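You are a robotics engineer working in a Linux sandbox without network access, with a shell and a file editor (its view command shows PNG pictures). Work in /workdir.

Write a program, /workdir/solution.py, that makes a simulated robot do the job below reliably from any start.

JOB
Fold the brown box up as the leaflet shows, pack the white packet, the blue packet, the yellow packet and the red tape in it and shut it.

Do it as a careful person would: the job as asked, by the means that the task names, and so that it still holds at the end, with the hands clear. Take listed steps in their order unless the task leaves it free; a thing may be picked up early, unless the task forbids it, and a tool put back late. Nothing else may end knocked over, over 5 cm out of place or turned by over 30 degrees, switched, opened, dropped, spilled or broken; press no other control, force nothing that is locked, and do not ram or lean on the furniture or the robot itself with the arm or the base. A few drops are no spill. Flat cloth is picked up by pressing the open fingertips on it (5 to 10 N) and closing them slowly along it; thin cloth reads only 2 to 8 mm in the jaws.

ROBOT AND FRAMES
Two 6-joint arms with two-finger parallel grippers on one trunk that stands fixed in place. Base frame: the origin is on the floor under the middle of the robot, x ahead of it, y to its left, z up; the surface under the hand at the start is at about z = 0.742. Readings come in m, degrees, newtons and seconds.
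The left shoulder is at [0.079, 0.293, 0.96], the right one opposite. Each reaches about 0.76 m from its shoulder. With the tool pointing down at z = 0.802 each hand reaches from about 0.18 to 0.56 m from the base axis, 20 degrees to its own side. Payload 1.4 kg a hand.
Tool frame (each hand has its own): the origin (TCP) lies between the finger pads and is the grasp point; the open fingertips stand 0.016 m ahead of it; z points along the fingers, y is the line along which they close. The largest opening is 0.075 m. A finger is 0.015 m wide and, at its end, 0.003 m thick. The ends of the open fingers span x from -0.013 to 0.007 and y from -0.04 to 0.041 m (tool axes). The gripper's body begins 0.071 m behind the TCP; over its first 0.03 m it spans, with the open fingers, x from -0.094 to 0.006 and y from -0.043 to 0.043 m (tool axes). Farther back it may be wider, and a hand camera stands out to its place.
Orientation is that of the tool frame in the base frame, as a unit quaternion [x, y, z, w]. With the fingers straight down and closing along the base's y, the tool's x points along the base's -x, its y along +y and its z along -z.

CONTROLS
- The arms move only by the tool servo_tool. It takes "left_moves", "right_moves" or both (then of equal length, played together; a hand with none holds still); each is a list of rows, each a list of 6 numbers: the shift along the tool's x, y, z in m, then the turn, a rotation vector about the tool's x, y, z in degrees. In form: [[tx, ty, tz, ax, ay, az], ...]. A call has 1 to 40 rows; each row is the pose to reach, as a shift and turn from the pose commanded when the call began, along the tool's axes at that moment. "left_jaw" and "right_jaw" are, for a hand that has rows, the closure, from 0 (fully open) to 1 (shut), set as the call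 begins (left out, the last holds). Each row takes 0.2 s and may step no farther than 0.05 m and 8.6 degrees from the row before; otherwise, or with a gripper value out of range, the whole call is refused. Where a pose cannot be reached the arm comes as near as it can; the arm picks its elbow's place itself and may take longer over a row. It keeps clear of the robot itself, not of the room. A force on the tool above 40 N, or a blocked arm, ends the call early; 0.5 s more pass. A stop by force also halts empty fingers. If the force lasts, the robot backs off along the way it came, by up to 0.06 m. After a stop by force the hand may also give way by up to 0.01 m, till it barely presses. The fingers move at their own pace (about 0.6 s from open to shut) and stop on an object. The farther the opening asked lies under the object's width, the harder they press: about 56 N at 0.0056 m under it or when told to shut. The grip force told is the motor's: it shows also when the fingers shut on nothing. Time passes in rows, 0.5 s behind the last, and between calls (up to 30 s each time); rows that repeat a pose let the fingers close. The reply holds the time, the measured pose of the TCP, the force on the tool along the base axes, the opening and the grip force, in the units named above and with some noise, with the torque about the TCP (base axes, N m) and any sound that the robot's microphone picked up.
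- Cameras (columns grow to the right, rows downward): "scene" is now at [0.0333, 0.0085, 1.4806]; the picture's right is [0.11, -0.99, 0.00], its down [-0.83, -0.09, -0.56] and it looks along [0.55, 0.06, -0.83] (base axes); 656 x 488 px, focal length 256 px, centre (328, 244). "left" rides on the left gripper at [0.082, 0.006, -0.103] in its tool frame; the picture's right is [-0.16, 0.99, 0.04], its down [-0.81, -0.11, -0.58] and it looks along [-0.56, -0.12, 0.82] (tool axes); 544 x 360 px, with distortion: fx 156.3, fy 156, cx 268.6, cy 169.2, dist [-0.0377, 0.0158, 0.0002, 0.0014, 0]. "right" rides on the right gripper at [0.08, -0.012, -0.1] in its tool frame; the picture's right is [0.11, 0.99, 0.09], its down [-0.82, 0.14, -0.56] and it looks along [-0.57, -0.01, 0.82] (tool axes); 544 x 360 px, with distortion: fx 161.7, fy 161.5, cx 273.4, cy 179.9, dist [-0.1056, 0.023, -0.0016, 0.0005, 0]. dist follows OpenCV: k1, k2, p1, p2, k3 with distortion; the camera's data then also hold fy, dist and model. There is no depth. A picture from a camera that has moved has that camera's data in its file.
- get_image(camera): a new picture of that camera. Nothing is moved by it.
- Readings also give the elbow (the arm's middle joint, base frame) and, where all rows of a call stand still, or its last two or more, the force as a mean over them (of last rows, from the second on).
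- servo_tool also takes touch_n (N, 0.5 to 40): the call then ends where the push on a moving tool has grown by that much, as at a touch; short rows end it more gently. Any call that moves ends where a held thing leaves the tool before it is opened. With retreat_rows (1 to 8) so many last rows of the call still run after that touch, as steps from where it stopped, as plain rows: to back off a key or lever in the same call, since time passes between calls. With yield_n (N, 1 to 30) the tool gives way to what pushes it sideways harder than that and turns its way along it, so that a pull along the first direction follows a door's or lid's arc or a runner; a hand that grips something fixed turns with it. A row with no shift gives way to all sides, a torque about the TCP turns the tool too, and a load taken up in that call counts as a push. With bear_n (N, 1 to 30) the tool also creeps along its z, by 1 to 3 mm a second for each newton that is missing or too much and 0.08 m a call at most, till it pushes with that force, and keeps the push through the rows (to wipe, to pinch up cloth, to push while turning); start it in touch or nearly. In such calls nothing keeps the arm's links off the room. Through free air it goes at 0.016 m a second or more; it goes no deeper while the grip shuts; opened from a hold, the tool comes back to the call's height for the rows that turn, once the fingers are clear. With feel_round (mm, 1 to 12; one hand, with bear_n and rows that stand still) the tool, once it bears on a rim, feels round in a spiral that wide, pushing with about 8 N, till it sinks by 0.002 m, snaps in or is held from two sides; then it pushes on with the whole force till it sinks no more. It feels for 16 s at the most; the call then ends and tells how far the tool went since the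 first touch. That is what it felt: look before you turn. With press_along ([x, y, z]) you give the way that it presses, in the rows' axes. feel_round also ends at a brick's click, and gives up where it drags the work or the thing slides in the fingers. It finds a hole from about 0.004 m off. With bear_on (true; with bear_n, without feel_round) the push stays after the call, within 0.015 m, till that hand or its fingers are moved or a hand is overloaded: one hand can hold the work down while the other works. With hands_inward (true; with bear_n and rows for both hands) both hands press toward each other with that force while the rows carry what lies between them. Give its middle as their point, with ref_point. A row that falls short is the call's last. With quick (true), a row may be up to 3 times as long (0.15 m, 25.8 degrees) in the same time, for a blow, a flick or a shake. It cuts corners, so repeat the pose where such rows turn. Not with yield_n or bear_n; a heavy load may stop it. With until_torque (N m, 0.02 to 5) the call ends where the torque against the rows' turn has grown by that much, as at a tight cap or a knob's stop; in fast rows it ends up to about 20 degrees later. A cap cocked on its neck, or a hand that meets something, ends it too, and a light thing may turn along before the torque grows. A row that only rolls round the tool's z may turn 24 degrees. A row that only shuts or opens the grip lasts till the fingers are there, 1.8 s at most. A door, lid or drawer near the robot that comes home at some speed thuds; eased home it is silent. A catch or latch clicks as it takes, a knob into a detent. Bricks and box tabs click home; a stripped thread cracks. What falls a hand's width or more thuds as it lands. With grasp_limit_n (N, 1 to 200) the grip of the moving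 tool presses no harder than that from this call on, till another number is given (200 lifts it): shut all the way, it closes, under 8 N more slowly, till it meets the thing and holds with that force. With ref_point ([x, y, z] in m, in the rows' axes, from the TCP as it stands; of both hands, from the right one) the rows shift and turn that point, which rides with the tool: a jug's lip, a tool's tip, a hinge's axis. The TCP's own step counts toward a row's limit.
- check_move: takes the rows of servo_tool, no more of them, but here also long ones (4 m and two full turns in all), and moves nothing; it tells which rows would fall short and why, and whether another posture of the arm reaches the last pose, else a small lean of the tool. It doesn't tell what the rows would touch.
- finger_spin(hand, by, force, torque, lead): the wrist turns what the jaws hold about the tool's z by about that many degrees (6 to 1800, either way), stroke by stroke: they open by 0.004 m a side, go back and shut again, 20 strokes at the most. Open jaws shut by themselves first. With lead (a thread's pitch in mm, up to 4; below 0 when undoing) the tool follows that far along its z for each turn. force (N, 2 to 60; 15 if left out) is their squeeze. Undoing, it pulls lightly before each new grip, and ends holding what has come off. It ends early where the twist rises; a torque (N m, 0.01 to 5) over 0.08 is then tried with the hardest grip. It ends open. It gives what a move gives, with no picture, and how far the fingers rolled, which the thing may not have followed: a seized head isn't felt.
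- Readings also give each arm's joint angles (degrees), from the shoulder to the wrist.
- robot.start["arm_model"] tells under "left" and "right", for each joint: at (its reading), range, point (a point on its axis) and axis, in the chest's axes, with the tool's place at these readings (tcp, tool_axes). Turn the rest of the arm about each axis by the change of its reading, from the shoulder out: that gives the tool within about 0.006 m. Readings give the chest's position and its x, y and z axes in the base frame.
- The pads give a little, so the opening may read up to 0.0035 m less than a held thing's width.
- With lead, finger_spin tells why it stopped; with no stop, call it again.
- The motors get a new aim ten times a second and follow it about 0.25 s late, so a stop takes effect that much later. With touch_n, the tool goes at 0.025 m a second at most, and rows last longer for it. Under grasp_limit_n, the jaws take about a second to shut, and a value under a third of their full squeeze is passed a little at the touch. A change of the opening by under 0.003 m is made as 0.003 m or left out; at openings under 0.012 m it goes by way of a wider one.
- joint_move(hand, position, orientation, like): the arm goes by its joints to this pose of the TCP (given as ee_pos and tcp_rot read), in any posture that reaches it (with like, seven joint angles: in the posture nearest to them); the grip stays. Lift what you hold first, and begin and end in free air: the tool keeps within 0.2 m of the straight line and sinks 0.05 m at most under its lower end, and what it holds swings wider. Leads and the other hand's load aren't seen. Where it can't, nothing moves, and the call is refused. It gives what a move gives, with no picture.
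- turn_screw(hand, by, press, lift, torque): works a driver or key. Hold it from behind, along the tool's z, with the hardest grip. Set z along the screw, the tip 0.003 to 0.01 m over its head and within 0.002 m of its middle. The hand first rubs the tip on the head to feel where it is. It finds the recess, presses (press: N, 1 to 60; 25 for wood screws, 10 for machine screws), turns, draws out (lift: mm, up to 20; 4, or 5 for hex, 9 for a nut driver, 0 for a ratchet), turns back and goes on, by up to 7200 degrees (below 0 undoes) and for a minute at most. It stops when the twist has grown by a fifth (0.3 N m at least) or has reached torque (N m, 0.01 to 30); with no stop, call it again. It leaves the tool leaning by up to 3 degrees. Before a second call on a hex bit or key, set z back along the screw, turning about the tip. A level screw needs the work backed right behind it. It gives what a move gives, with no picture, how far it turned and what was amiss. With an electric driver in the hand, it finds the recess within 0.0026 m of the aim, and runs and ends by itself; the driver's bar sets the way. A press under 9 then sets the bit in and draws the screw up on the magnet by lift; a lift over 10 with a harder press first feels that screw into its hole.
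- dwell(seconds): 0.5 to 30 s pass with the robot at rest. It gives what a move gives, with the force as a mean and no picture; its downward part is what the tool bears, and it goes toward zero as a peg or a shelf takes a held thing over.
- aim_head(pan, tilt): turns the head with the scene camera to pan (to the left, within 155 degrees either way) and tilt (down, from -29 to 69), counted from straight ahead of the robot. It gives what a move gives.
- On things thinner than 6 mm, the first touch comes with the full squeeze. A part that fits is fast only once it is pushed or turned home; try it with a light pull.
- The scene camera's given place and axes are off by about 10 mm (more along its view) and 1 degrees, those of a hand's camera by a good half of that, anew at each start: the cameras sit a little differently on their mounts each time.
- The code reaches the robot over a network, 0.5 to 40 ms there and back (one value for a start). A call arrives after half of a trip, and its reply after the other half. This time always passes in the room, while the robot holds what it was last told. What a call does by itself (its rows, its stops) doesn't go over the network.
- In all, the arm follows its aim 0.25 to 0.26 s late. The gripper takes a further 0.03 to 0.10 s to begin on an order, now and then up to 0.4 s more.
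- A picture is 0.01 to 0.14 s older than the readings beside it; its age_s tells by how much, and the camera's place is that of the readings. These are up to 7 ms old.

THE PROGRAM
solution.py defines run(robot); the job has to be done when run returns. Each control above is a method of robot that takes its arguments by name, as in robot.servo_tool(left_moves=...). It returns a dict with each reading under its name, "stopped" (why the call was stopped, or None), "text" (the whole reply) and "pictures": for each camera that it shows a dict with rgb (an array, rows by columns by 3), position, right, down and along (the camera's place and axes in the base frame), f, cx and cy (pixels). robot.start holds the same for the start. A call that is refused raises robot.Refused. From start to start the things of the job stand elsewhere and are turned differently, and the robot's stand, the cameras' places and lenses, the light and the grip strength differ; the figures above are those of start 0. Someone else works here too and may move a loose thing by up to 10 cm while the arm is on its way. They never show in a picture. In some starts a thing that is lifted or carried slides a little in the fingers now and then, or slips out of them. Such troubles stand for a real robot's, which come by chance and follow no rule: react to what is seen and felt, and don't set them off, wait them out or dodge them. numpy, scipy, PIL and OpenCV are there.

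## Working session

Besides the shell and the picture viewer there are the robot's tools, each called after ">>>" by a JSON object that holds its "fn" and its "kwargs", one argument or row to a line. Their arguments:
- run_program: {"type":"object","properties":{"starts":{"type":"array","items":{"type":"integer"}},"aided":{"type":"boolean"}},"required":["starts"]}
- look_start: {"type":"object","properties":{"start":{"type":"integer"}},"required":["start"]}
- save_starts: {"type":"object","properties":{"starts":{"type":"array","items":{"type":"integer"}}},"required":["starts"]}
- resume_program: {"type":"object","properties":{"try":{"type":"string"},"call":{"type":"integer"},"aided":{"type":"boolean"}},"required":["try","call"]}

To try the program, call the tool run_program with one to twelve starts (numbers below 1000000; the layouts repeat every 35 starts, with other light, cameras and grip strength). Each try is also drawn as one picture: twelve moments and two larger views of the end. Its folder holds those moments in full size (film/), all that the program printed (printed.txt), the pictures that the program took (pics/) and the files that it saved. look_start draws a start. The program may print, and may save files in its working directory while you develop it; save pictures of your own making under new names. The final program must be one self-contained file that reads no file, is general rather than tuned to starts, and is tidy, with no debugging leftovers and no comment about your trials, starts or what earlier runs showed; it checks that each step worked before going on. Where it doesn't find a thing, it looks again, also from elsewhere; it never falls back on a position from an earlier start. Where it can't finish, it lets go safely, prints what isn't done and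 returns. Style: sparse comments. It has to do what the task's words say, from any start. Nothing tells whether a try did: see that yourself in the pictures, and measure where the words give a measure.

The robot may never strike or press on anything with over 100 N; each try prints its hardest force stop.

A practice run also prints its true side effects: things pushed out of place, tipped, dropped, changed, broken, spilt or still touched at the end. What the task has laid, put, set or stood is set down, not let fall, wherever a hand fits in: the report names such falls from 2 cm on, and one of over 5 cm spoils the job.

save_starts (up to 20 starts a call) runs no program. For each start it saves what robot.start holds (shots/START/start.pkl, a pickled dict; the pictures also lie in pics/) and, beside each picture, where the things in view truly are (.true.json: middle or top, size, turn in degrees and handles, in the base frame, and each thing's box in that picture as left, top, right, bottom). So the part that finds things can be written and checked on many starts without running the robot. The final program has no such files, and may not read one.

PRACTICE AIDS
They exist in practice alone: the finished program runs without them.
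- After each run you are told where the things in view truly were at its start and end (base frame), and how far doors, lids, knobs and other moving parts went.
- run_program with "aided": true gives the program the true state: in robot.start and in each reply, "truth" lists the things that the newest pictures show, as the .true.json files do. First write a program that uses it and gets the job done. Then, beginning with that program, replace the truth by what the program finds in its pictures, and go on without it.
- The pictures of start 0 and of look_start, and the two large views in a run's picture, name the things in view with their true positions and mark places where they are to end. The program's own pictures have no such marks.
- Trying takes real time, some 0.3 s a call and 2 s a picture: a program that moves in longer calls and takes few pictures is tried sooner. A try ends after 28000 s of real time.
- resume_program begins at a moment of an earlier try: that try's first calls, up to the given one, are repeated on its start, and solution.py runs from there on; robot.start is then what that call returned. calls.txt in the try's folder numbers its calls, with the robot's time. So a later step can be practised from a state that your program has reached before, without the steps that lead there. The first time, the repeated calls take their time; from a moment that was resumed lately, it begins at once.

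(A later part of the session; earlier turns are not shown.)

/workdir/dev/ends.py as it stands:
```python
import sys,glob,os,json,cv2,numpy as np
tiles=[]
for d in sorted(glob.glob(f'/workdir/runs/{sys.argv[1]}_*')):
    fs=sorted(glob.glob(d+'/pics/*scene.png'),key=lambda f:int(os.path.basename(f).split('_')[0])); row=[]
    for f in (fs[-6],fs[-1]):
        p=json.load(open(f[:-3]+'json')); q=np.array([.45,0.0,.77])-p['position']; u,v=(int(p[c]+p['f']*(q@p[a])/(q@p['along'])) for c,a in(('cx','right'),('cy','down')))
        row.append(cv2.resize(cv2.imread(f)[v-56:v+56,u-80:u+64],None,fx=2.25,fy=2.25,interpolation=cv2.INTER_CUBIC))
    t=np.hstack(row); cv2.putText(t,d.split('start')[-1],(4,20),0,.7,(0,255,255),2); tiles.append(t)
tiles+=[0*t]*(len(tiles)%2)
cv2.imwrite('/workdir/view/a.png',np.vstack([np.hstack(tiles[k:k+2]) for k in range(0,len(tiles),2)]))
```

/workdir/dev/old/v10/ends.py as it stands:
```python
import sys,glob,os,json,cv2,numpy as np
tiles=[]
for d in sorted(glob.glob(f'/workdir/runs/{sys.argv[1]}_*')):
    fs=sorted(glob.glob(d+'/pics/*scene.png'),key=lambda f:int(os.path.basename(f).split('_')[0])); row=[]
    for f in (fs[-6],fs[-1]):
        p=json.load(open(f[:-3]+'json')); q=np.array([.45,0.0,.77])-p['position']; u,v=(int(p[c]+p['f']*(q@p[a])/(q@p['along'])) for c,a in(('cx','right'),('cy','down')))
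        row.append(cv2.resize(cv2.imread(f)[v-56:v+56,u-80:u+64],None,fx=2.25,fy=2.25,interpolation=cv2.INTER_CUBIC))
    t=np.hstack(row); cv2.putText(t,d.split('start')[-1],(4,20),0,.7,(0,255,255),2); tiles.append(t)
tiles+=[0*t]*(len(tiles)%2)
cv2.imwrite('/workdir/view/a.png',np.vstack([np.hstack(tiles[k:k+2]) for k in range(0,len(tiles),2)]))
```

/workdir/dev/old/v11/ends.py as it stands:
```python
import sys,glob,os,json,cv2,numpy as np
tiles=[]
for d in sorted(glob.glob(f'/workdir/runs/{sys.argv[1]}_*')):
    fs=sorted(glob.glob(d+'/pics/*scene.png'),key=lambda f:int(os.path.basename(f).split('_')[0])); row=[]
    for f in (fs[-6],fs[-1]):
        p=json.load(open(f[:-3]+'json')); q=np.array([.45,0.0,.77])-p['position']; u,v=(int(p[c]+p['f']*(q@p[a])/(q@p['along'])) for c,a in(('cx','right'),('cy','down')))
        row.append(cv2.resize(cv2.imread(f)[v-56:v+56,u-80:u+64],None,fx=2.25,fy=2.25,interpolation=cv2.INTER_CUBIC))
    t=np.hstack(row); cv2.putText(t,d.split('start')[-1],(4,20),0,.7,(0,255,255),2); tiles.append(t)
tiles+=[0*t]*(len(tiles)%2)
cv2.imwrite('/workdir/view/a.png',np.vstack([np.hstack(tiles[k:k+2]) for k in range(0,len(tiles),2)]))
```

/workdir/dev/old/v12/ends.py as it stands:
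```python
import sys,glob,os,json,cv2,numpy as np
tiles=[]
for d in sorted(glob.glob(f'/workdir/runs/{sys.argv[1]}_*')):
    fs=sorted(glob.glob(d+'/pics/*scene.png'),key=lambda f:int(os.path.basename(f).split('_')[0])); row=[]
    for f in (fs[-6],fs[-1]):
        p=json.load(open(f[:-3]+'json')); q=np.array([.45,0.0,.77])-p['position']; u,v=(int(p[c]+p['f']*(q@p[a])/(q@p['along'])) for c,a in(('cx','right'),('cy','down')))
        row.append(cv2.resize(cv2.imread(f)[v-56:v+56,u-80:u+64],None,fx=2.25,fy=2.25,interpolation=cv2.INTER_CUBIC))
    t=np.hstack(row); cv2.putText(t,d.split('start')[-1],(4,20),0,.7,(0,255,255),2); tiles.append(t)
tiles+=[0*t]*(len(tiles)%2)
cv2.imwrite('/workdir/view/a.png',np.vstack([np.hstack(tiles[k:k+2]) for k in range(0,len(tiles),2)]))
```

View /workdir/view/a.png

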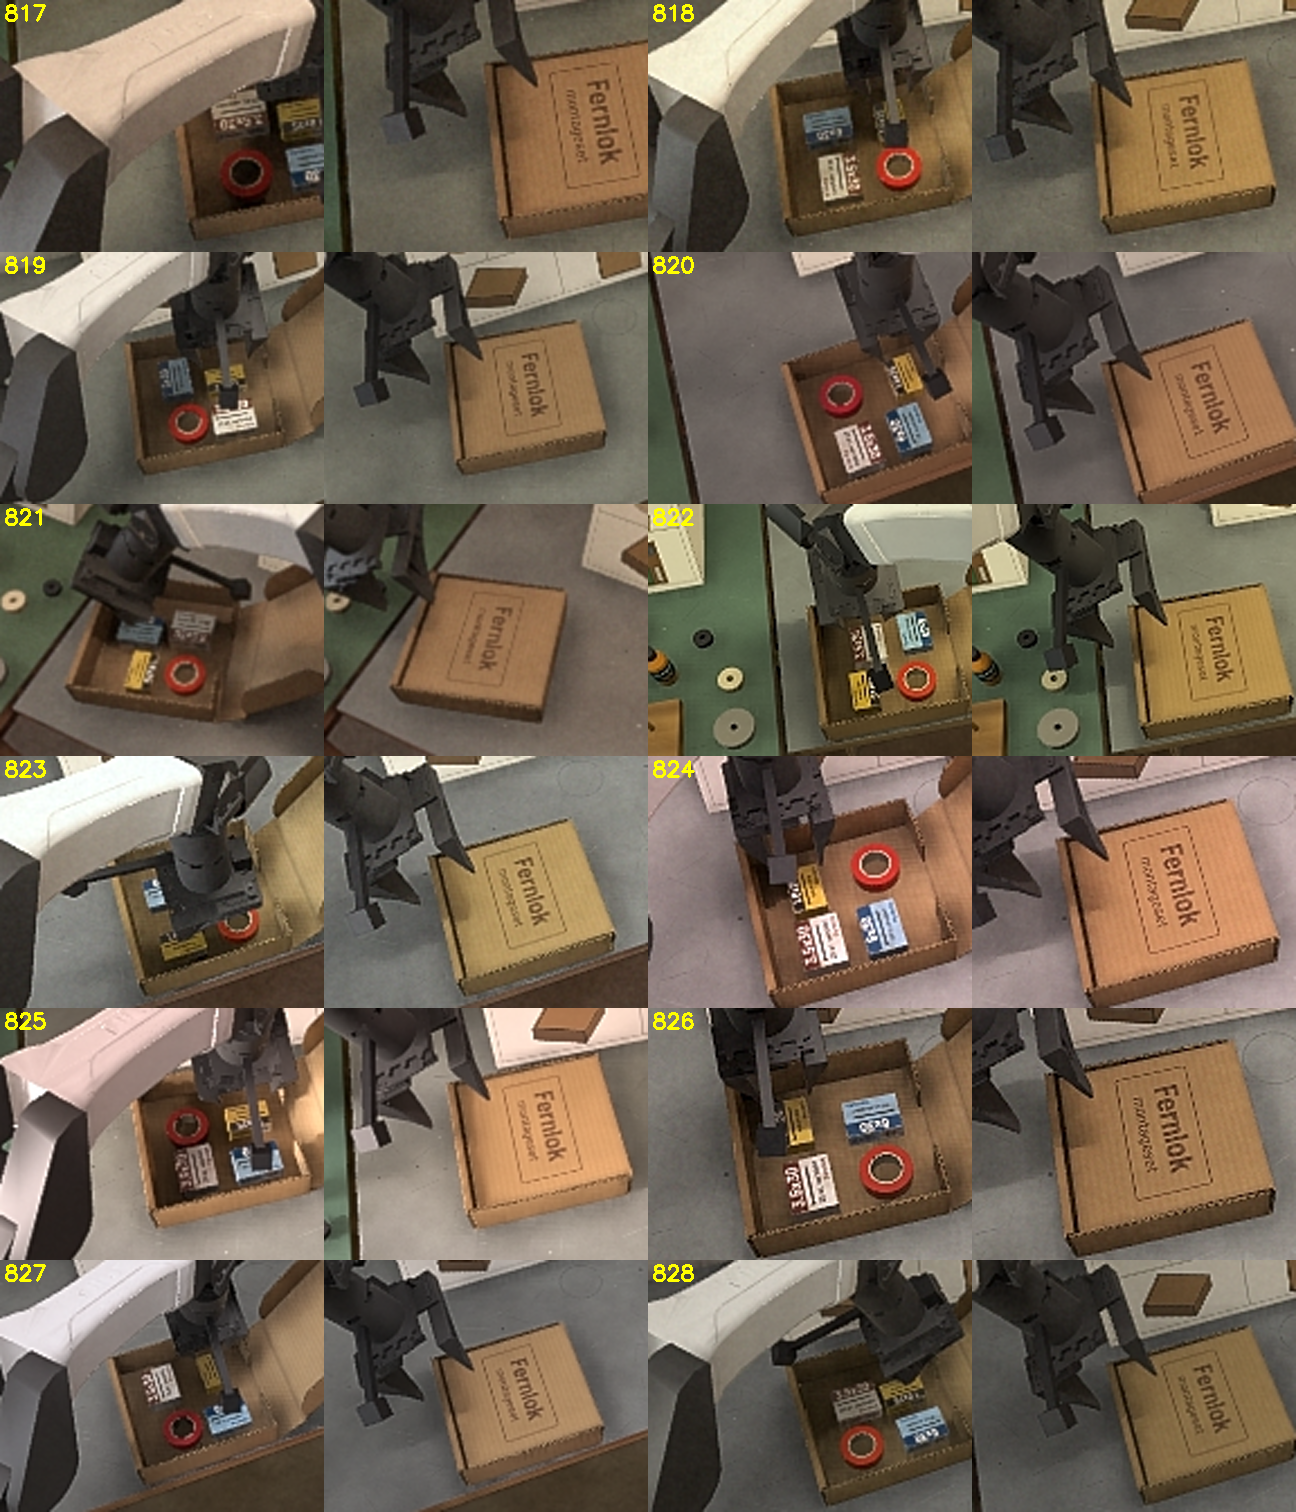

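>>> {"fn": "run_program", "kwargs": {
  "starts": [829,830,831,832,833,834,835,836,837,838,839]
}}

```text
start 829: the program ran to its end; ended at 1511 s after 761 calls; force stops 2, the hardest at 40 N; side effects: none; picture: runs/143_start829/film.png
truly, at the start (base frame, m): brown box middle [0.419, -0.126, 0.746], turned 179.0 degrees; white packet middle [0.44, 0.168, 0.756], turned 125.0 degrees; brown box inside top [0.419, -0.128, 0.748], turned 179.0 degrees; blue packet middle [0.275, 0.188, 0.755], turned 6.0 degrees; yellow packet middle [0.469, 0.25, 0.755], turned 62.0 degrees; red tape middle [0.628, 0.15, 0.754], turned -126.0 degrees; brown box right front ear middle [0.304, -0.001, 0.746], turned to -0.0 degrees (shut 90.0, open 0.0); brown box right side middle [0.302, -0.124, 0.746], turned to 0.0 degrees (shut 90.0, open 0.0); knurled nut middle [0.343, 0.303, 0.752], turned 78.0 degrees; small buffing wheel middle [0.287, 0.347, 0.752], turned -100.0 degrees; brown box front wall middle [0.421, -0.004, 0.746], turned to -0.0 degrees (shut 90.0, open 0.0); brown box wall top middle [0.422, 0.025, 0.746], turned to -0.0 degrees (shut 90.0, open 0.0); large buffing wheel middle [0.212, 0.338, 0.752], turned -70.0 degrees; oil bottle middle [0.414, 0.395, 0.783], turned -102.0 degrees; brown box inner wall middle [0.423, 0.053, 0.746], turned to 0.0 degrees (shut 90.0, open 0.0); brown box right back ear middle [0.299, -0.246, 0.746], turned to 0.0 degrees (shut 90.0, open 0.0)
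truly, at the end (base frame, m): brown box middle [0.417, -0.011, 0.746], turned 178.0 degrees; polishing case middle [0.17, 0.578, 0.782], turned -86.0 degrees; white polish bar middle [0.36, 0.548, 0.757], turned -77.0 degrees; large buffing wheel middle [0.212, 0.338, 0.752], turned -70.0 degrees; brown polish bar middle [0.376, 0.464, 0.757], turned -75.0 degrees; small buffing wheel middle [0.287, 0.347, 0.752], turned -100.0 degrees; oil bottle middle [0.414, 0.395, 0.783], turned -102.0 degrees; knurled nut middle [0.343, 0.303, 0.752], turned 78.0 degrees; polishing kit leaflet middle [0.562, 0.593, 0.877], turned -83.0 degrees
truly, parts that move: brown box right front ear turns from 90 (shut) to 0 (open) degrees: -0 at the start, -20.3 to 150.9 on the way, 89.6 at the end; brown box right side turns from 90 (shut) to 0 (open) degrees: 0 at the start, 0 to 145.4 on the way, 89.8 at the end; brown box front wall turns from 90 (shut) to 0 (open) degrees: -0 at the start, -0.7 to 91.6 on the way, 89.5 at the end; brown box wall top turns from 90 (shut) to 0 (open) degrees: -0 at the start, -0 to 98.1 on the way, 94.5 at the end; brown box inner wall turns from 90 (shut) to 0 (open) degrees: 0 at the start, -0.2 to 110.3 on the way, 84.8 at the end; brown box right back ear turns from 90 (shut) to 0 (open) degrees: 0 at the start, -20.6 to 156.3 on the way, 89.5 at the end; brown box back wall turns from 90 (shut) to 0 (open) degrees: -0 at the start, -0.6 to 90.5 on the way, 87.7 at the end; brown box right lid wing turns from 90 (shut) to 0 (open) degrees: 0 at the start, 0 to 160.7 on the way, 94.3 at the end

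start 830: the program ran to its end; ended at 1702 s after 812 calls; force stops 0; side effects: none; picture: runs/143_start830/film.png
truly, at the start (base frame, m): brown box middle [0.406, -0.119, 0.735], turned -171.0 degrees; white packet middle [0.518, 0.197, 0.744], turned -28.0 degrees; brown box inside top [0.406, -0.121, 0.736], turned -171.0 degrees; blue packet middle [0.588, 0.147, 0.744], turned -125.0 degrees; yellow packet middle [0.407, 0.198, 0.743], turned -170.0 degrees; red tape middle [0.337, 0.162, 0.743], turned -164.0 degrees; brown box right side middle [0.29, -0.139, 0.735], turned to 0.0 degrees (shut 90.0, open 0.0); small buffing wheel middle [0.335, 0.326, 0.74], turned -80.0 degrees; brown box right front ear middle [0.27, -0.018, 0.735], turned to -0.0 degrees (shut 90.0, open 0.0); brown box front wall middle [0.385, 0.001, 0.735], turned to -0.0 degrees (shut 90.0, open 0.0); brown box right back ear middle [0.31, -0.259, 0.735], turned to 0.0 degrees (shut 90.0, open 0.0); oil bottle middle [0.38, 0.395, 0.771], turned -124.0 degrees; brown box inner wall middle [0.376, 0.058, 0.735], turned to 0.0 degrees (shut 90.0, open 0.0); large buffing wheel middle [0.263, 0.337, 0.74], turned -122.0 degrees; brown box wall top middle [0.381, 0.03, 0.735], turned to -0.0 degrees (shut 90.0, open 0.0); brown box back wall middle [0.426, -0.24, 0.735], turned to -0.0 degrees (shut 90.0, open 0.0)
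truly, at the end (base frame, m): brown box middle [0.416, -0.005, 0.735], turned -179.0 degrees; polishing case middle [0.221, 0.586, 0.77], turned -88.0 degrees; oil bottle middle [0.38, 0.395, 0.771], turned -124.0 degrees; large buffing wheel middle [0.263, 0.337, 0.74], turned -122.0 degrees; white polish bar middle [0.396, 0.59, 0.745], turned -82.0 degrees; brown polish bar middle [0.43, 0.519, 0.745], turned -96.0 degrees; green polish bar middle [0.401, 0.643, 0.745], turned -87.0 degrees; small buffing wheel middle [0.335, 0.326, 0.74], turned -80.0 degrees; knurled nut middle [0.458, 0.383, 0.741], turned 137.0 degrees; wax tin middle [0.44, 0.733, 0.746], turned -47.0 degrees
truly, parts that move: brown box right side turns from 90 (shut) to 0 (open) degrees: 0 at the start, 0 to 146.8 on the way, 90 at the end; brown box right front ear turns from 90 (shut) to 0 (open) degrees: -0 at the start, -24.2 to 150.6 on the way, 89.6 at the end; brown box front wall turns from 90 (shut) to 0 (open) degrees: -0 at the start, -0.3 to 91.1 on the way, 89.5 at the end; brown box right back ear turns from 90 (shut) to 0 (open) degrees: 0 at the start, -24.5 to 156.5 on the way, 89.5 at the end; brown box inner wall turns from 90 (shut) to 0 (open) degrees: 0 at the start, -0.3 to 110.3 on the way, 85.6 at the end; brown box wall top turns from 90 (shut) to 0 (open) degrees: -0 at the start, -0.2 to 98.1 on the way, 93.7 at the end; brown box back wall turns from 90 (shut) to 0 (open) degrees: -0 at the start, -0.6 to 90.5 on the way, 87.7 at the end; brown box left side turns from 90 (shut) to 0 (open) degrees: 0 at the start, 0 to 142.1 on the way, 89.6 at the end

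start 831: the program ran to its end; ended at 1570 s after 773 calls; force stops 1, the hardest at 40 N; side effects: none; picture: runs/143_start831/film.png
truly, at the start (base frame, m): brown box middle [0.463, -0.198, 0.736], turned -179.0 degrees; white packet middle [0.499, 0.121, 0.745], turned 150.0 degrees; brown box inside top [0.463, -0.199, 0.737], turned -179.0 degrees; blue packet middle [0.618, 0.082, 0.745], turned -101.0 degrees; yellow packet middle [0.357, 0.173, 0.744], turned 138.0 degrees; red tape middle [0.373, 0.055, 0.744], turned 34.0 degrees; brown box right side middle [0.346, -0.2, 0.736], turned to 0.0 degrees (shut 90.0, open 0.0); brown box right front ear middle [0.343, -0.078, 0.736], turned to -0.0 degrees (shut 90.0, open 0.0); brown box front wall middle [0.46, -0.075, 0.736], turned to -0.0 degrees (shut 90.0, open 0.0); brown box wall top middle [0.459, -0.046, 0.736], turned to -0.0 degrees (shut 90.0, open 0.0); small buffing wheel middle [0.353, 0.247, 0.741], turned -68.0 degrees; large buffing wheel middle [0.277, 0.25, 0.741], turned -71.0 degrees; brown box right back ear middle [0.349, -0.322, 0.736], turned to 0.0 degrees (shut 90.0, open 0.0); brown box inner wall middle [0.459, -0.018, 0.736], turned to 0.0 degrees (shut 90.0, open 0.0); brown box back wall middle [0.466, -0.32, 0.736], turned to -0.0 degrees (shut 90.0, open 0.0); brown box left side middle [0.58, -0.195, 0.736], turned to 0.0 degrees (shut 90.0, open 0.0)
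truly, at the end (base frame, m): brown box middle [0.414, -0.11, 0.736], turned -179.0 degrees; polishing case middle [0.247, 0.498, 0.771], turned -87.0 degrees; brown polish bar middle [0.419, 0.405, 0.746], turned -54.0 degrees; green polish bar middle [0.446, 0.554, 0.746], turned -100.0 degrees; wax tin middle [0.405, 0.694, 0.747], turned -132.0 degrees; white polish bar middle [0.48, 0.493, 0.746], turned -91.0 degrees; large buffing wheel middle [0.277, 0.25, 0.741], turned -71.0 degrees; oil bottle middle [0.477, 0.345, 0.772], turned -127.0 degrees; small buffing wheel middle [0.353, 0.247, 0.741], turned -68.0 degrees; brown box right back ear middle [0.353, -0.205, 0.761], turned to 89.5 degrees (shut 90.0, open 0.0)
truly, parts that move: brown box right side turns from 90 (shut) to 0 (open) degrees: 0 at the start, 0 to 143.8 on the way, 89.7 at the end; brown box right front ear turns from 90 (shut) to 0 (open) degrees: -0 at the start, -16.8 to 152 on the way, 89.6 at the end; brown box front wall turns from 90 (shut) to 0 (open) degrees: -0 at the start, -0.1 to 91.3 on the way, 89.5 at the end; brown box wall top turns from 90 (shut) to 0 (open) degrees: -0 at the start, -0 to 98.1 on the way, 93.8 at the end; brown box right back ear turns from 90 (shut) to 0 (open) degrees: 0 at the start, -17.1 to 155.9 on the way, 89.5 at the end; brown box inner wall turns from 90 (shut) to 0 (open) degrees: 0 at the start, 0 to 111.5 on the way, 85.5 at the end; brown box back wall turns from 90 (shut) to 0 (open) degrees: -0 at the start, -0.6 to 90.5 on the way, 87.7 at the end; brown box left side turns from 90 (shut) to 0 (open) degrees: 0 at the start, 0 to 147.9 on the way, 89.9 at the end

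start 832: the program ran to its end; ended at 1464 s after 719 calls; force stops 0; side effects: none; picture: runs/143_start832/film.png
truly, at the start (base frame, m): brown box middle [0.485, -0.175, 0.748], turned -177.0 degrees; white packet middle [0.521, 0.155, 0.758], turned 177.0 degrees; brown box inside top [0.485, -0.176, 0.75], turned -177.0 degrees; blue packet middle [0.349, 0.194, 0.757], turned 2.0 degrees; yellow packet middle [0.672, 0.119, 0.757], turned 52.0 degrees; red tape middle [0.336, 0.126, 0.756], turned -28.0 degrees; brown box right front ear middle [0.363, -0.057, 0.748], turned to -0.0 degrees (shut 90.0, open 0.0); brown box right side middle [0.368, -0.18, 0.748], turned to 0.0 degrees (shut 90.0, open 0.0); small buffing wheel middle [0.346, 0.265, 0.754], turned -84.0 degrees; large buffing wheel middle [0.271, 0.296, 0.754], turned -77.0 degrees; oil bottle middle [0.44, 0.336, 0.785], turned -46.0 degrees; knurled nut middle [0.459, 0.259, 0.754], turned 85.0 degrees; brown box front wall middle [0.48, -0.052, 0.748], turned to -0.0 degrees (shut 90.0, open 0.0); medium buffing wheel middle [0.177, 0.269, 0.754], turned -86.0 degrees; brown box wall top middle [0.479, -0.024, 0.748], turned to -0.0 degrees (shut 90.0, open 0.0); brown box right back ear middle [0.374, -0.302, 0.748], turned to 0.0 degrees (shut 90.0, open 0.0)
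truly, at the end (base frame, m): brown box middle [0.432, -0.029, 0.748], turned 177.0 degrees; polishing case middle [0.248, 0.537, 0.784], turned -91.0 degrees; white polish bar middle [0.413, 0.496, 0.759], turned -67.0 degrees; large buffing wheel middle [0.271, 0.296, 0.754], turned -77.0 degrees; green polish bar middle [0.442, 0.558, 0.759], turned -86.0 degrees; medium buffing wheel middle [0.177, 0.269, 0.754], turned -86.0 degrees; oil bottle middle [0.44, 0.336, 0.785], turned -46.0 degrees; wax tin middle [0.444, 0.675, 0.76], turned -50.0 degrees; brown polish bar middle [0.485, 0.449, 0.759], turned -52.0 degrees; small buffing wheel middle [0.346, 0.265, 0.754], turned -84.0 degrees; knurled nut middle [0.459, 0.259, 0.754], turned 85.0 degrees
truly, parts that move: brown box right front ear turns from 90 (shut) to 0 (open) degrees: -0 at the start, -12.2 to 148.9 on the way, 89.6 at the end; brown box right side turns from 90 (shut) to 0 (open) degrees: 0 at the start, 0 to 141.9 on the way, 89.7 at the end; brown box front wall turns from 90 (shut) to 0 (open) degrees: -0 at the start, -0.1 to 91.9 on the way, 89.5 at the end; brown box wall top turns from 90 (shut) to 0 (open) degrees: -0 at the start, -0 to 98 on the way, 94.4 at the end; brown box right back ear turns from 90 (shut) to 0 (open) degrees: 0 at the start, -12.4 to 154.6 on the way, 89.5 at the end; brown box inner wall turns from 90 (shut) to 0 (open) degrees: 0 at the start, -0.4 to 110.3 on the way, 84.8 at the end; brown box back wall turns from 90 (shut) to 0 (open) degrees: -0 at the start, -0.3 to 90.5 on the way, 87.7 at the end; brown box right lid wing turns from 90 (shut) to 0 (open) degrees: 0 at the start, 0 to 161.5 on the way, 94.7 at the end

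start 833: the program ran to its end; ended at 1730 s after 830 calls; force stops 1, the hardest at 40 N; side effects: none; picture: runs/143_start833/film.png
truly, at the start (base frame, m): brown box middle [0.477, -0.332, 0.732], turned 176.0 degrees; white packet middle [0.617, -0.117, 0.741], turned -167.0 degrees; brown box inside top [0.477, -0.334, 0.733], turned 176.0 degrees; blue packet middle [0.561, 0.027, 0.741], turned 37.0 degrees; yellow packet middle [0.421, -0.073, 0.74], turned -73.0 degrees; red tape middle [0.465, 0.01, 0.74], turned 147.0 degrees; polishing case middle [0.394, 0.421, 0.767], turned -91.0 degrees; brown box right side middle [0.36, -0.325, 0.732], turned to 0.0 degrees (shut 90.0, open 0.0); brown box right front ear middle [0.368, -0.203, 0.732], turned to -0.0 degrees (shut 90.0, open 0.0); brown box right back ear middle [0.353, -0.447, 0.732], turned to 0.0 degrees (shut 90.0, open 0.0); brown box front wall middle [0.484, -0.21, 0.732], turned to -0.0 degrees (shut 90.0, open 0.0); brown box wall top middle [0.486, -0.181, 0.732], turned to -0.0 degrees (shut 90.0, open 0.0); brown box back wall middle [0.47, -0.454, 0.732], turned to -0.0 degrees (shut 90.0, open 0.0); brown box inner wall middle [0.488, -0.153, 0.732], turned to 0.0 degrees (shut 90.0, open 0.0); brown polish bar middle [0.557, 0.315, 0.742], turned -90.0 degrees; brown box left side middle [0.594, -0.339, 0.732], turned to 0.0 degrees (shut 90.0, open 0.0)
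truly, at the end (base frame, m): brown box middle [0.458, -0.134, 0.732], turned 176.0 degrees; brown box inside top [0.458, -0.136, 0.733], turned 176.0 degrees; polishing case middle [0.394, 0.421, 0.767], turned -91.0 degrees; brown box right back ear middle [0.389, -0.224, 0.757], turned to 89.5 degrees (shut 90.0, open 0.0)
truly, parts that move: brown box right side turns from 90 (shut) to 0 (open) degrees: 0 at the start, 0 to 146.3 on the way, 89.8 at the end; brown box right front ear turns from 90 (shut) to 0 (open) degrees: -0 at the start, -22.9 to 149.8 on the way, 89.6 at the end; brown box right back ear turns from 90 (shut) to 0 (open) degrees: 0 at the start, -23.2 to 157.1 on the way, 89.5 at the end; brown box front wall turns from 90 (shut) to 0 (open) degrees: -0 at the start, -0.1 to 90.6 on the way, 89.5 at the end; brown box wall top turns from 90 (shut) to 0 (open) degrees: -0 at the start, -0.1 to 98.3 on the way, 94.7 at the end; brown box back wall turns from 90 (shut) to 0 (open) degrees: -0 at the start, -0.6 to 90.5 on the way, 87.7 at the end; brown box inner wall turns from 90 (shut) to 0 (open) degrees: 0 at the start, -0.3 to 111.2 on the way, 84.6 at the end; brown box left side turns from 90 (shut) to 0 (open) degrees: 0 at the start, 0 to 147 on the way, 89.9 at the end

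start 834: the program ran to its end; ended at 2070 s after 966 calls; force stops 0; side effects: none; picture: runs/143_start834/film.png
truly, at the start (base frame, m): brown box middle [0.525, -0.228, 0.735], turned 160.0 degrees; white packet middle [0.458, 0.078, 0.744], turned -85.0 degrees; brown box inside top [0.524, -0.229, 0.736], turned 160.0 degrees; blue packet middle [0.414, 0.005, 0.744], turned 2.0 degrees; yellow packet middle [0.748, 0.073, 0.743], turned 3.0 degrees; red tape middle [0.532, 0.077, 0.743], turned -22.0 degrees; polishing case middle [0.316, 0.473, 0.77], turned -85.0 degrees; brown box right side middle [0.415, -0.187, 0.735], turned to 0.0 degrees (shut 90.0, open 0.0); brown box right back ear middle [0.373, -0.302, 0.735], turned to 0.0 degrees (shut 90.0, open 0.0); white polish bar middle [0.492, 0.471, 0.745], turned -83.0 degrees; brown box right front ear middle [0.457, -0.072, 0.735], turned to -0.0 degrees (shut 90.0, open 0.0); wax tin middle [0.501, 0.613, 0.746], turned -93.0 degrees; brown polish bar middle [0.513, 0.418, 0.745], turned -84.0 degrees; green polish bar middle [0.534, 0.535, 0.745], turned -68.0 degrees; brown box back wall middle [0.483, -0.342, 0.735], turned to -0.0 degrees (shut 90.0, open 0.0); brown box front wall middle [0.567, -0.113, 0.735], turned to -0.0 degrees (shut 90.0, open 0.0)
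truly, at the end (base frame, m): brown box inside top [0.487, -0.06, 0.736], turned -180.0 degrees; polishing case middle [0.316, 0.473, 0.77], turned -85.0 degrees; white polish bar middle [0.492, 0.471, 0.745], turned -83.0 degrees; medium buffing wheel middle [0.287, 0.237, 0.74], turned -76.0 degrees; wax tin middle [0.501, 0.613, 0.746], turned -93.0 degrees; brown polish bar middle [0.513, 0.418, 0.745], turned -84.0 degrees; large buffing wheel middle [0.365, 0.23, 0.74], turned -86.0 degrees; green polish bar middle [0.534, 0.535, 0.745], turned -68.0 degrees
truly, parts that move: brown box right side turns from 90 (shut) to 0 (open) degrees: 0 at the start, 0 to 147 on the way, 89.8 at the end; brown box right back ear turns from 90 (shut) to 0 (open) degrees: 0 at the start, -25.2 to 153.8 on the way, 89.5 at the end; brown box right front ear turns from 90 (shut) to 0 (open) degrees: -0 at the start, -24.8 to 150.3 on the way, 89.6 at the end; brown box back wall turns from 90 (shut) to 0 (open) degrees: -0 at the start, -0.3 to 90.5 on the way, 87.7 at the end; brown box front wall turns from 90 (shut) to 0 (open) degrees: -0 at the start, -0.1 to 90.6 on the way, 89.5 at the end; brown box right lid wing turns from 90 (shut) to 0 (open) degrees: 0 at the start, 0 to 160.2 on the way, 94.2 at the end; brown box wall top turns from 90 (shut) to 0 (open) degrees: -0 at the start, -0.1 to 97.6 on the way, 94.4 at the end; brown box inner wall turns from 90 (shut) to 0 (open) degrees: -0 at the start, -0 to 108 on the way, 84.8 at the end

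start 835: the program ran to its end; ended at 1648 s after 776 calls; force stops 0; side effects: none; picture: runs/143_start835/film.png
truly, at the start (base frame, m): brown box middle [0.391, -0.142, 0.742], turned -179.0 degrees; white packet middle [0.319, 0.223, 0.752], turned -160.0 degrees; brown box inside top [0.391, -0.144, 0.744], turned -179.0 degrees; blue packet middle [0.581, 0.193, 0.751], turned 152.0 degrees; yellow packet middle [0.671, 0.16, 0.751], turned -11.0 degrees; red tape middle [0.448, 0.175, 0.75], turned 55.0 degrees; brown box right side middle [0.274, -0.145, 0.742], turned to 0.0 degrees (shut 90.0, open 0.0); brown box right front ear middle [0.271, -0.022, 0.742], turned to -0.0 degrees (shut 90.0, open 0.0); brown box front wall middle [0.388, -0.02, 0.742], turned to -0.0 degrees (shut 90.0, open 0.0); brown box wall top middle [0.388, 0.009, 0.742], turned to -0.0 degrees (shut 90.0, open 0.0); brown box inner wall middle [0.387, 0.037, 0.742], turned to 0.0 degrees (shut 90.0, open 0.0); polishing case middle [0.219, 0.607, 0.778], turned -91.0 degrees; brown box right back ear middle [0.277, -0.267, 0.742], turned to 0.0 degrees (shut 90.0, open 0.0); brown box back wall middle [0.394, -0.265, 0.742], turned to -0.0 degrees (shut 90.0, open 0.0); oil bottle middle [0.389, 0.426, 0.779], turned -93.0 degrees; large buffing wheel middle [0.24, 0.351, 0.748], turned -88.0 degrees
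truly, at the end (base frame, m): brown box middle [0.414, -0.013, 0.742], turned 179.0 degrees; polishing case middle [0.219, 0.607, 0.778], turned -91.0 degrees; large buffing wheel middle [0.24, 0.351, 0.748], turned -88.0 degrees; oil bottle middle [0.389, 0.426, 0.779], turned -93.0 degrees; white polish bar middle [0.393, 0.585, 0.753], turned -89.0 degrees; brown polish bar middle [0.41, 0.525, 0.753], turned -85.0 degrees; small buffing wheel middle [0.31, 0.339, 0.748], turned -132.0 degrees; green polish bar middle [0.416, 0.649, 0.753], turned -117.0 degrees; knurled nut middle [0.411, 0.369, 0.748], turned 74.0 degrees; battery cell middle [0.308, -0.853, 0.779], turned 89.0 degrees; battery cell middle [0.352, -0.854, 0.779], turned 89.0 degrees; battery cell middle [0.219, -0.896, 0.779], turned 89.0 degrees
truly, parts that move: brown box right side turns from 90 (shut) to 0 (open) degrees: 0 at the start, 0 to 145.6 on the way, 89.9 at the end; brown box right front ear turns from 90 (shut) to 0 (open) degrees: -0 at the start, -21.4 to 151.7 on the way, 89.6 at the end; brown box front wall turns from 90 (shut) to 0 (open) degrees: -0 at the start, -0.8 to 90.5 on the way, 89.5 at the end; brown box wall top turns from 90 (shut) to 0 (open) degrees: -0 at the start, -1.3 to 98.2 on the way, 93.2 at the end; brown box inner wall turns from 90 (shut) to 0 (open) degrees: 0 at the start, -0.9 to 108 on the way, 86.2 at the end; brown box right back ear turns from 90 (shut) to 0 (open) degrees: 0 at the start, -21.8 to 157.4 on the way, 89.5 at the end; brown box back wall turns from 90 (shut) to 0 (open) degrees: -0 at the start, -0.6 to 90.5 on the way, 87.7 at the end; brown box left side turns from 90 (shut) to 0 (open) degrees: 0 at the start, 0 to 148.4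 on the way, 89.6 at the end

start 836: the program ran to its end; ended at 1870 s after 887 calls; force stops 3, the hardest at 40 N; side effects: none; picture: runs/143_start836/film.png
truly, at the start (base frame, m): brown box middle [0.369, -0.142, 0.739], turned 179.0 degrees; white packet middle [0.291, 0.138, 0.748], turned 76.0 degrees; brown box inside top [0.369, -0.143, 0.74], turned 179.0 degrees; blue packet middle [0.643, 0.164, 0.748], turned -36.0 degrees; yellow packet middle [0.46, 0.133, 0.747], turned 175.0 degrees; red tape middle [0.373, 0.185, 0.747], turned -1.0 degrees; brown box right side middle [0.252, -0.14, 0.739], turned to 0.0 degrees (shut 90.0, open 0.0); brown box right front ear middle [0.255, -0.017, 0.739], turned to -0.0 degrees (shut 90.0, open 0.0); brown box front wall middle [0.372, -0.019, 0.739], turned to -0.0 degrees (shut 90.0, open 0.0); brown box right back ear middle [0.25, -0.261, 0.739], turned to 0.0 degrees (shut 90.0, open 0.0); brown box back wall middle [0.367, -0.264, 0.739], turned to -0.0 degrees (shut 90.0, open 0.0); brown box wall top middle [0.372, 0.009, 0.739], turned to -0.0 degrees (shut 90.0, open 0.0); brown box inner wall middle [0.373, 0.038, 0.739], turned to 0.0 degrees (shut 90.0, open 0.0); brown box left side middle [0.487, -0.144, 0.739], turned to 0.0 degrees (shut 90.0, open 0.0); large buffing wheel middle [0.273, 0.307, 0.744], turned -81.0 degrees; small buffing wheel middle [0.4, 0.292, 0.744], turned -64.0 degrees
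truly, at the end (base frame, m): brown box middle [0.403, -0.027, 0.739], turned -177.0 degrees; polishing case middle [0.266, 0.561, 0.774], turned -94.0 degrees; medium buffing wheel middle [0.178, 0.329, 0.744], turned -94.0 degrees; large buffing wheel middle [0.273, 0.307, 0.744], turned -81.0 degrees; white polish bar middle [0.439, 0.529, 0.749], turned -92.0 degrees; oil bottle middle [0.451, 0.361, 0.775], turned -153.0 degrees; green polish bar middle [0.45, 0.653, 0.749], turned -64.0 degrees; brown polish bar middle [0.487, 0.454, 0.749], turned -46.0 degrees; small buffing wheel middle [0.4, 0.292, 0.744], turned -64.0 degrees; wax tin middle [0.438, 0.72, 0.75], turned -76.0 degrees; knurled nut middle [0.473, 0.304, 0.745], turned 144.0 degrees
truly, parts that move: brown box right side turns from 90 (shut) to 0 (open) degrees: 0 at the start, 0 to 147.8 on the way, 89.9 at the end; brown box right front ear turns from 90 (shut) to 0 (open) degrees: -0 at the start, -27.2 to 158.7 on the way, 89.6 at the end; brown box front wall turns from 90 (shut) to 0 (open) degrees: -0 at the start, -0.8 to 90.6 on the way, 89.5 at the end; brown box right back ear turns from 90 (shut) to 0 (open) degrees: 0 at the start, -27.6 to 151.6 on the way, 89.5 at the end; brown box back wall turns from 90 (shut) to 0 (open) degrees: -0 at the start, -0.6 to 90.5 on the way, 87.7 at the end; brown box wall top turns from 90 (shut) to 0 (open) degrees: -0 at the start, -0 to 98.1 on the way, 94.4 at the end; brown box inner wall turns from 90 (shut) to 0 (open) degrees: 0 at the start, 0 to 111.8 on the way, 84.8 at the end; brown box left side turns from 90 (shut) to 0 (open) degrees: 0 at the start, 0 to 147.5 on the way, 89.7 at the end

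start 837: the program ran to its end; ended at 1672 s after 831 calls; force stops 0; side effects: none; picture: runs/143_start837/film.png
truly, at the start (base frame, m): brown box middle [0.433, -0.158, 0.742], turned 172.0 degrees; white packet middle [0.332, 0.058, 0.751], turned 136.0 degrees; brown box inside top [0.433, -0.159, 0.743], turned 172.0 degrees; blue packet middle [0.354, 0.194, 0.751], turned 5.0 degrees; yellow packet middle [0.418, 0.133, 0.75], turned -148.0 degrees; red tape middle [0.544, 0.113, 0.75], turned -132.0 degrees; small buffing wheel middle [0.413, 0.288, 0.747], turned -133.0 degrees; large buffing wheel middle [0.302, 0.323, 0.747], turned -96.0 degrees; brown box right side middle [0.317, -0.14, 0.742], turned to 0.0 degrees (shut 90.0, open 0.0); brown box inner wall middle [0.46, 0.02, 0.742], turned to 0.0 degrees (shut 90.0, open 0.0); brown box right front ear middle [0.336, -0.019, 0.742], turned to -0.0 degrees (shut 90.0, open 0.0); brown box right back ear middle [0.3, -0.261, 0.742], turned to 0.0 degrees (shut 90.0, open 0.0); knurled nut middle [0.495, 0.35, 0.748], turned 110.0 degrees; brown box wall top middle [0.455, -0.008, 0.742], turned to -0.0 degrees (shut 90.0, open 0.0); medium buffing wheel middle [0.18, 0.335, 0.747], turned -91.0 degrees; brown box front wall middle [0.451, -0.037, 0.742], turned to -0.0 degrees (shut 90.0, open 0.0)
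truly, at the end (base frame, m): brown box middle [0.412, -0.016, 0.742], turned -179.0 degrees; polishing case middle [0.303, 0.579, 0.777], turned -97.0 degrees; medium buffing wheel middle [0.18, 0.335, 0.747], turned -91.0 degrees; large buffing wheel middle [0.302, 0.323, 0.747], turned -96.0 degrees; brown polish bar middle [0.477, 0.468, 0.752], turned -92.0 degrees; white polish bar middle [0.49, 0.528, 0.752], turned -86.0 degrees; oil bottle middle [0.497, 0.415, 0.778], turned -93.0 degrees; green polish bar middle [0.507, 0.58, 0.752], turned -85.0 degrees; small buffing wheel middle [0.413, 0.288, 0.747], turned -133.0 degrees; knurled nut middle [0.495, 0.35, 0.748], turned 110.0 degrees; wax tin middle [0.523, 0.687, 0.753], turned -64.0 degrees
truly, parts that move: brown box right side turns from 90 (shut) to 0 (open) degrees: 0 at the start, 0 to 144.2 on the way, 89.8 at the end; brown box inner wall turns from 90 (shut) to 0 (open) degrees: 0 at the start, 0 to 107.7 on the way, 84.9 at the end; brown box right front ear turns from 90 (shut) to 0 (open) degrees: -0 at the start, -17.9 to 150.1 on the way, 89.6 at the end; brown box right back ear turns from 90 (shut) to 0 (open) degrees: 0 at the start, -18.2 to 154.1 on the way, 89.5 at the end; brown box wall top turns from 90 (shut) to 0 (open) degrees: -0 at the start, -0 to 98 on the way, 94.4 at the end; brown box front wall turns from 90 (shut) to 0 (open) degrees: -0 at the start, -0.1 to 90.9 on the way, 89.5 at the end; brown box back wall turns from 90 (shut) to 0 (open) degrees: -0 at the start, -0.5 to 90.5 on the way, 87.7 at the end; brown box right lid wing turns from 90 (shut) to 0 (open) degrees: 0 at the start, 0 to 160.8 on the way, 94.1 at the end

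start 838: the program ran to its end; ended at 1961 s after 876 calls; force stops 0; side effects: none; picture: runs/143_start838/film.png
truly, at the start (base frame, m): brown box middle [0.337, -0.055, 0.748], turned 137.0 degrees; white packet middle [0.511, 0.249, 0.757], turned 27.0 degrees; brown box inside top [0.336, -0.056, 0.749], turned 137.0 degrees; blue packet middle [0.705, -0.054, 0.757], turned -91.0 degrees; yellow packet middle [0.588, -0.039, 0.756], turned -139.0 degrees; red tape middle [0.555, 0.074, 0.756], turned 147.0 degrees; brown box right front ear middle [0.335, 0.115, 0.748], turned to -0.0 degrees (shut 90.0, open 0.0); brown box right side middle [0.251, 0.025, 0.748], turned to -0.0 degrees (shut 90.0, open 0.0); brown box back wall middle [0.253, -0.144, 0.748], turned to -0.0 degrees (shut 90.0, open 0.0); brown box front wall middle [0.42, 0.035, 0.748], turned to -0.0 degrees (shut 90.0, open 0.0); brown box wall top middle [0.44, 0.056, 0.748], turned to -0.0 degrees (shut 90.0, open 0.0); brown box left side middle [0.422, -0.135, 0.748], turned to 0.0 degrees (shut 90.0, open 0.0); brown box inner wall middle [0.459, 0.076, 0.748], turned to 0.0 degrees (shut 90.0, open 0.0); brown box left back ear middle [0.339, -0.224, 0.748], turned to 0.0 degrees (shut 90.0, open 0.0); brown box right back ear middle [0.168, -0.064, 0.748], turned to 0.0 degrees (shut 90.0, open 0.0); brown box lid middle [0.173, -0.23, 0.748], turned to 0.0 degrees (shut 90.0, open 0.0)
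truly, at the end (base frame, m): brown box middle [0.391, 0.073, 0.748], turned 170.0 degrees; medium buffing wheel middle [0.456, 0.418, 0.753], turned -125.0 degrees; battery cell middle [-0.112, -0.696, 0.785], turned 50.0 degrees; battery cell middle [-0.145, -0.667, 0.785], turned 50.0 degrees; large buffing wheel middle [0.529, 0.358, 0.753], turned -140.0 degrees
truly, parts that move: brown box right front ear turns from 90 (shut) to 0 (open) degrees: -0 at the start, -23.8 to 150.2 on the way, 89.6 at the end; brown box right side turns from 90 (shut) to 0 (open) degrees: -0 at the start, -0 to 146.5 on the way, 89.7 at the end; brown box back wall turns from 90 (shut) to 0 (open) degrees: -0 at the start, -0.2 to 90.5 on the way, 87.7 at the end; brown box front wall turns from 90 (shut) to 0 (open) degrees: -0 at the start, -0.6 to 90.7 on the way, 89.5 at the end; brown box wall top turns from 90 (shut) to 0 (open) degrees: -0 at the start, -0.1 to 98.2 on the way, 94.3 at the end; brown box left side turns from 90 (shut) to 0 (open) degrees: 0 at the start, 0 to 149.2 on the way, 89.7 at the end; brown box inner wall turns from 90 (shut) to 0 (open) degrees: 0 at the start, 0 to 107.2 on the way, 85 at the end; brown box left back ear turns from 90 (shut) to 0 (open) degrees: 0 at the start, -31.7 to 150.8 on the way, 90 at the end

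start 839: the program ran to its end; ended at 1670 s after 790 calls; force stops 1, the hardest at 40 N; side effects: none; picture: runs/143_start839/film.png
truly, at the start (base frame, m): brown box middle [0.373, -0.134, 0.738], turned 179.0 degrees; white packet middle [0.369, 0.163, 0.748], turned 170.0 degrees; brown box inside top [0.373, -0.136, 0.74], turned 179.0 degrees; blue packet middle [0.424, 0.237, 0.747], turned -49.0 degrees; yellow packet middle [0.476, 0.137, 0.747], turned 73.0 degrees; red tape middle [0.653, 0.141, 0.746], turned -86.0 degrees; brown box right side middle [0.256, -0.131, 0.738], turned to 0.0 degrees (shut 90.0, open 0.0); brown box front wall middle [0.376, -0.012, 0.738], turned to -0.0 degrees (shut 90.0, open 0.0); brown box right front ear middle [0.259, -0.009, 0.738], turned to -0.0 degrees (shut 90.0, open 0.0); brown box back wall middle [0.37, -0.257, 0.738], turned to -0.0 degrees (shut 90.0, open 0.0); brown box right back ear middle [0.253, -0.253, 0.738], turned to 0.0 degrees (shut 90.0, open 0.0); brown box wall top middle [0.377, 0.017, 0.738], turned to -0.0 degrees (shut 90.0, open 0.0); brown box left side middle [0.49, -0.138, 0.738], turned to 0.0 degrees (shut 90.0, open 0.0); brown box inner wall middle [0.378, 0.045, 0.738], turned to 0.0 degrees (shut 90.0, open 0.0); brown box left front ear middle [0.493, -0.015, 0.738], turned to -0.0 degrees (shut 90.0, open 0.0); brown box left back ear middle [0.487, -0.259, 0.738], turned to 0.0 degrees (shut 90.0, open 0.0)
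truly, at the end (base frame, m): brown box middle [0.409, -0.012, 0.738], turned 168.0 degrees; polishing case middle [0.298, 0.594, 0.774], turned -102.0 degrees; medium buffing wheel middle [0.197, 0.337, 0.744], turned -75.0 degrees; large buffing wheel middle [0.302, 0.337, 0.744], turned -87.0 degrees; small buffing wheel middle [0.382, 0.329, 0.744], turned -117.0 degrees; oil bottle middle [0.467, 0.408, 0.775], turned -75.0 degrees; brown polish bar middle [0.468, 0.475, 0.749], turned -103.0 degrees; green polish bar middle [0.495, 0.648, 0.749], turned -105.0 degrees; white polish bar middle [0.522, 0.514, 0.749], turned -103.0 degrees; battery cell middle [0.263, -0.877, 0.775], turned 84.0 degrees; knurled nut middle [0.51, 0.366, 0.744], turned 31.0 degrees; battery cell middle [0.307, -0.882, 0.775], turned 84.0 degrees
truly, parts that move: brown box right side turns from 90 (shut) to 0 (open) degrees: 0 at the start, 0 to 145.9 on the way, 89.7 at the end; brown box front wall turns from 90 (shut) to 0 (open) degrees: -0 at the start, -0.5 to 90.6 on the way, 89.5 at the end; brown box right front ear turns from 90 (shut) to 0 (open) degrees: -0 at the start, -22 to 147.4 on the way, 89.6 at the end; brown box back wall turns from 90 (shut) to 0 (open) degrees: -0 at the start, -0.6 to 90.6 on the way, 87.7 at the end; brown box right back ear turns from 90 (shut) to 0 (open) degrees: 0 at the start, -22.3 to 157.8 on the way, 89.5 at the end; brown box wall top turns from 90 (shut) to 0 (open) degrees: -0 at the start, -0.2 to 98.2 on the way, 94.1 at the end; brown box left side turns from 90 (shut) to 0 (open) degrees: 0 at the start, 0 to 145.9 on the way, 89.7 at the end; brown box inner wall turns from 90 (shut) to 0 (open) degrees: 0 at the start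, 0 to 108.5 on the way, 85.2 at the end
```

```bash
cd /workdir/dev; cmp ../solution.py old/final_141.py && echo same; cat ../runs/143_start*/printed.txt | wc -c; rm -f ../view/a.png; OMP_NUM_THREADS=1 python3 ends.py 143; ls ../runs/143_start838; grep -n "grasp_limit_n" ../runs/143_start838/calls.txt | tail -8 | cut -c1-330
```

```text
same
0
calls.txt
film
film.png
pics
printed.txt
solution.py
```

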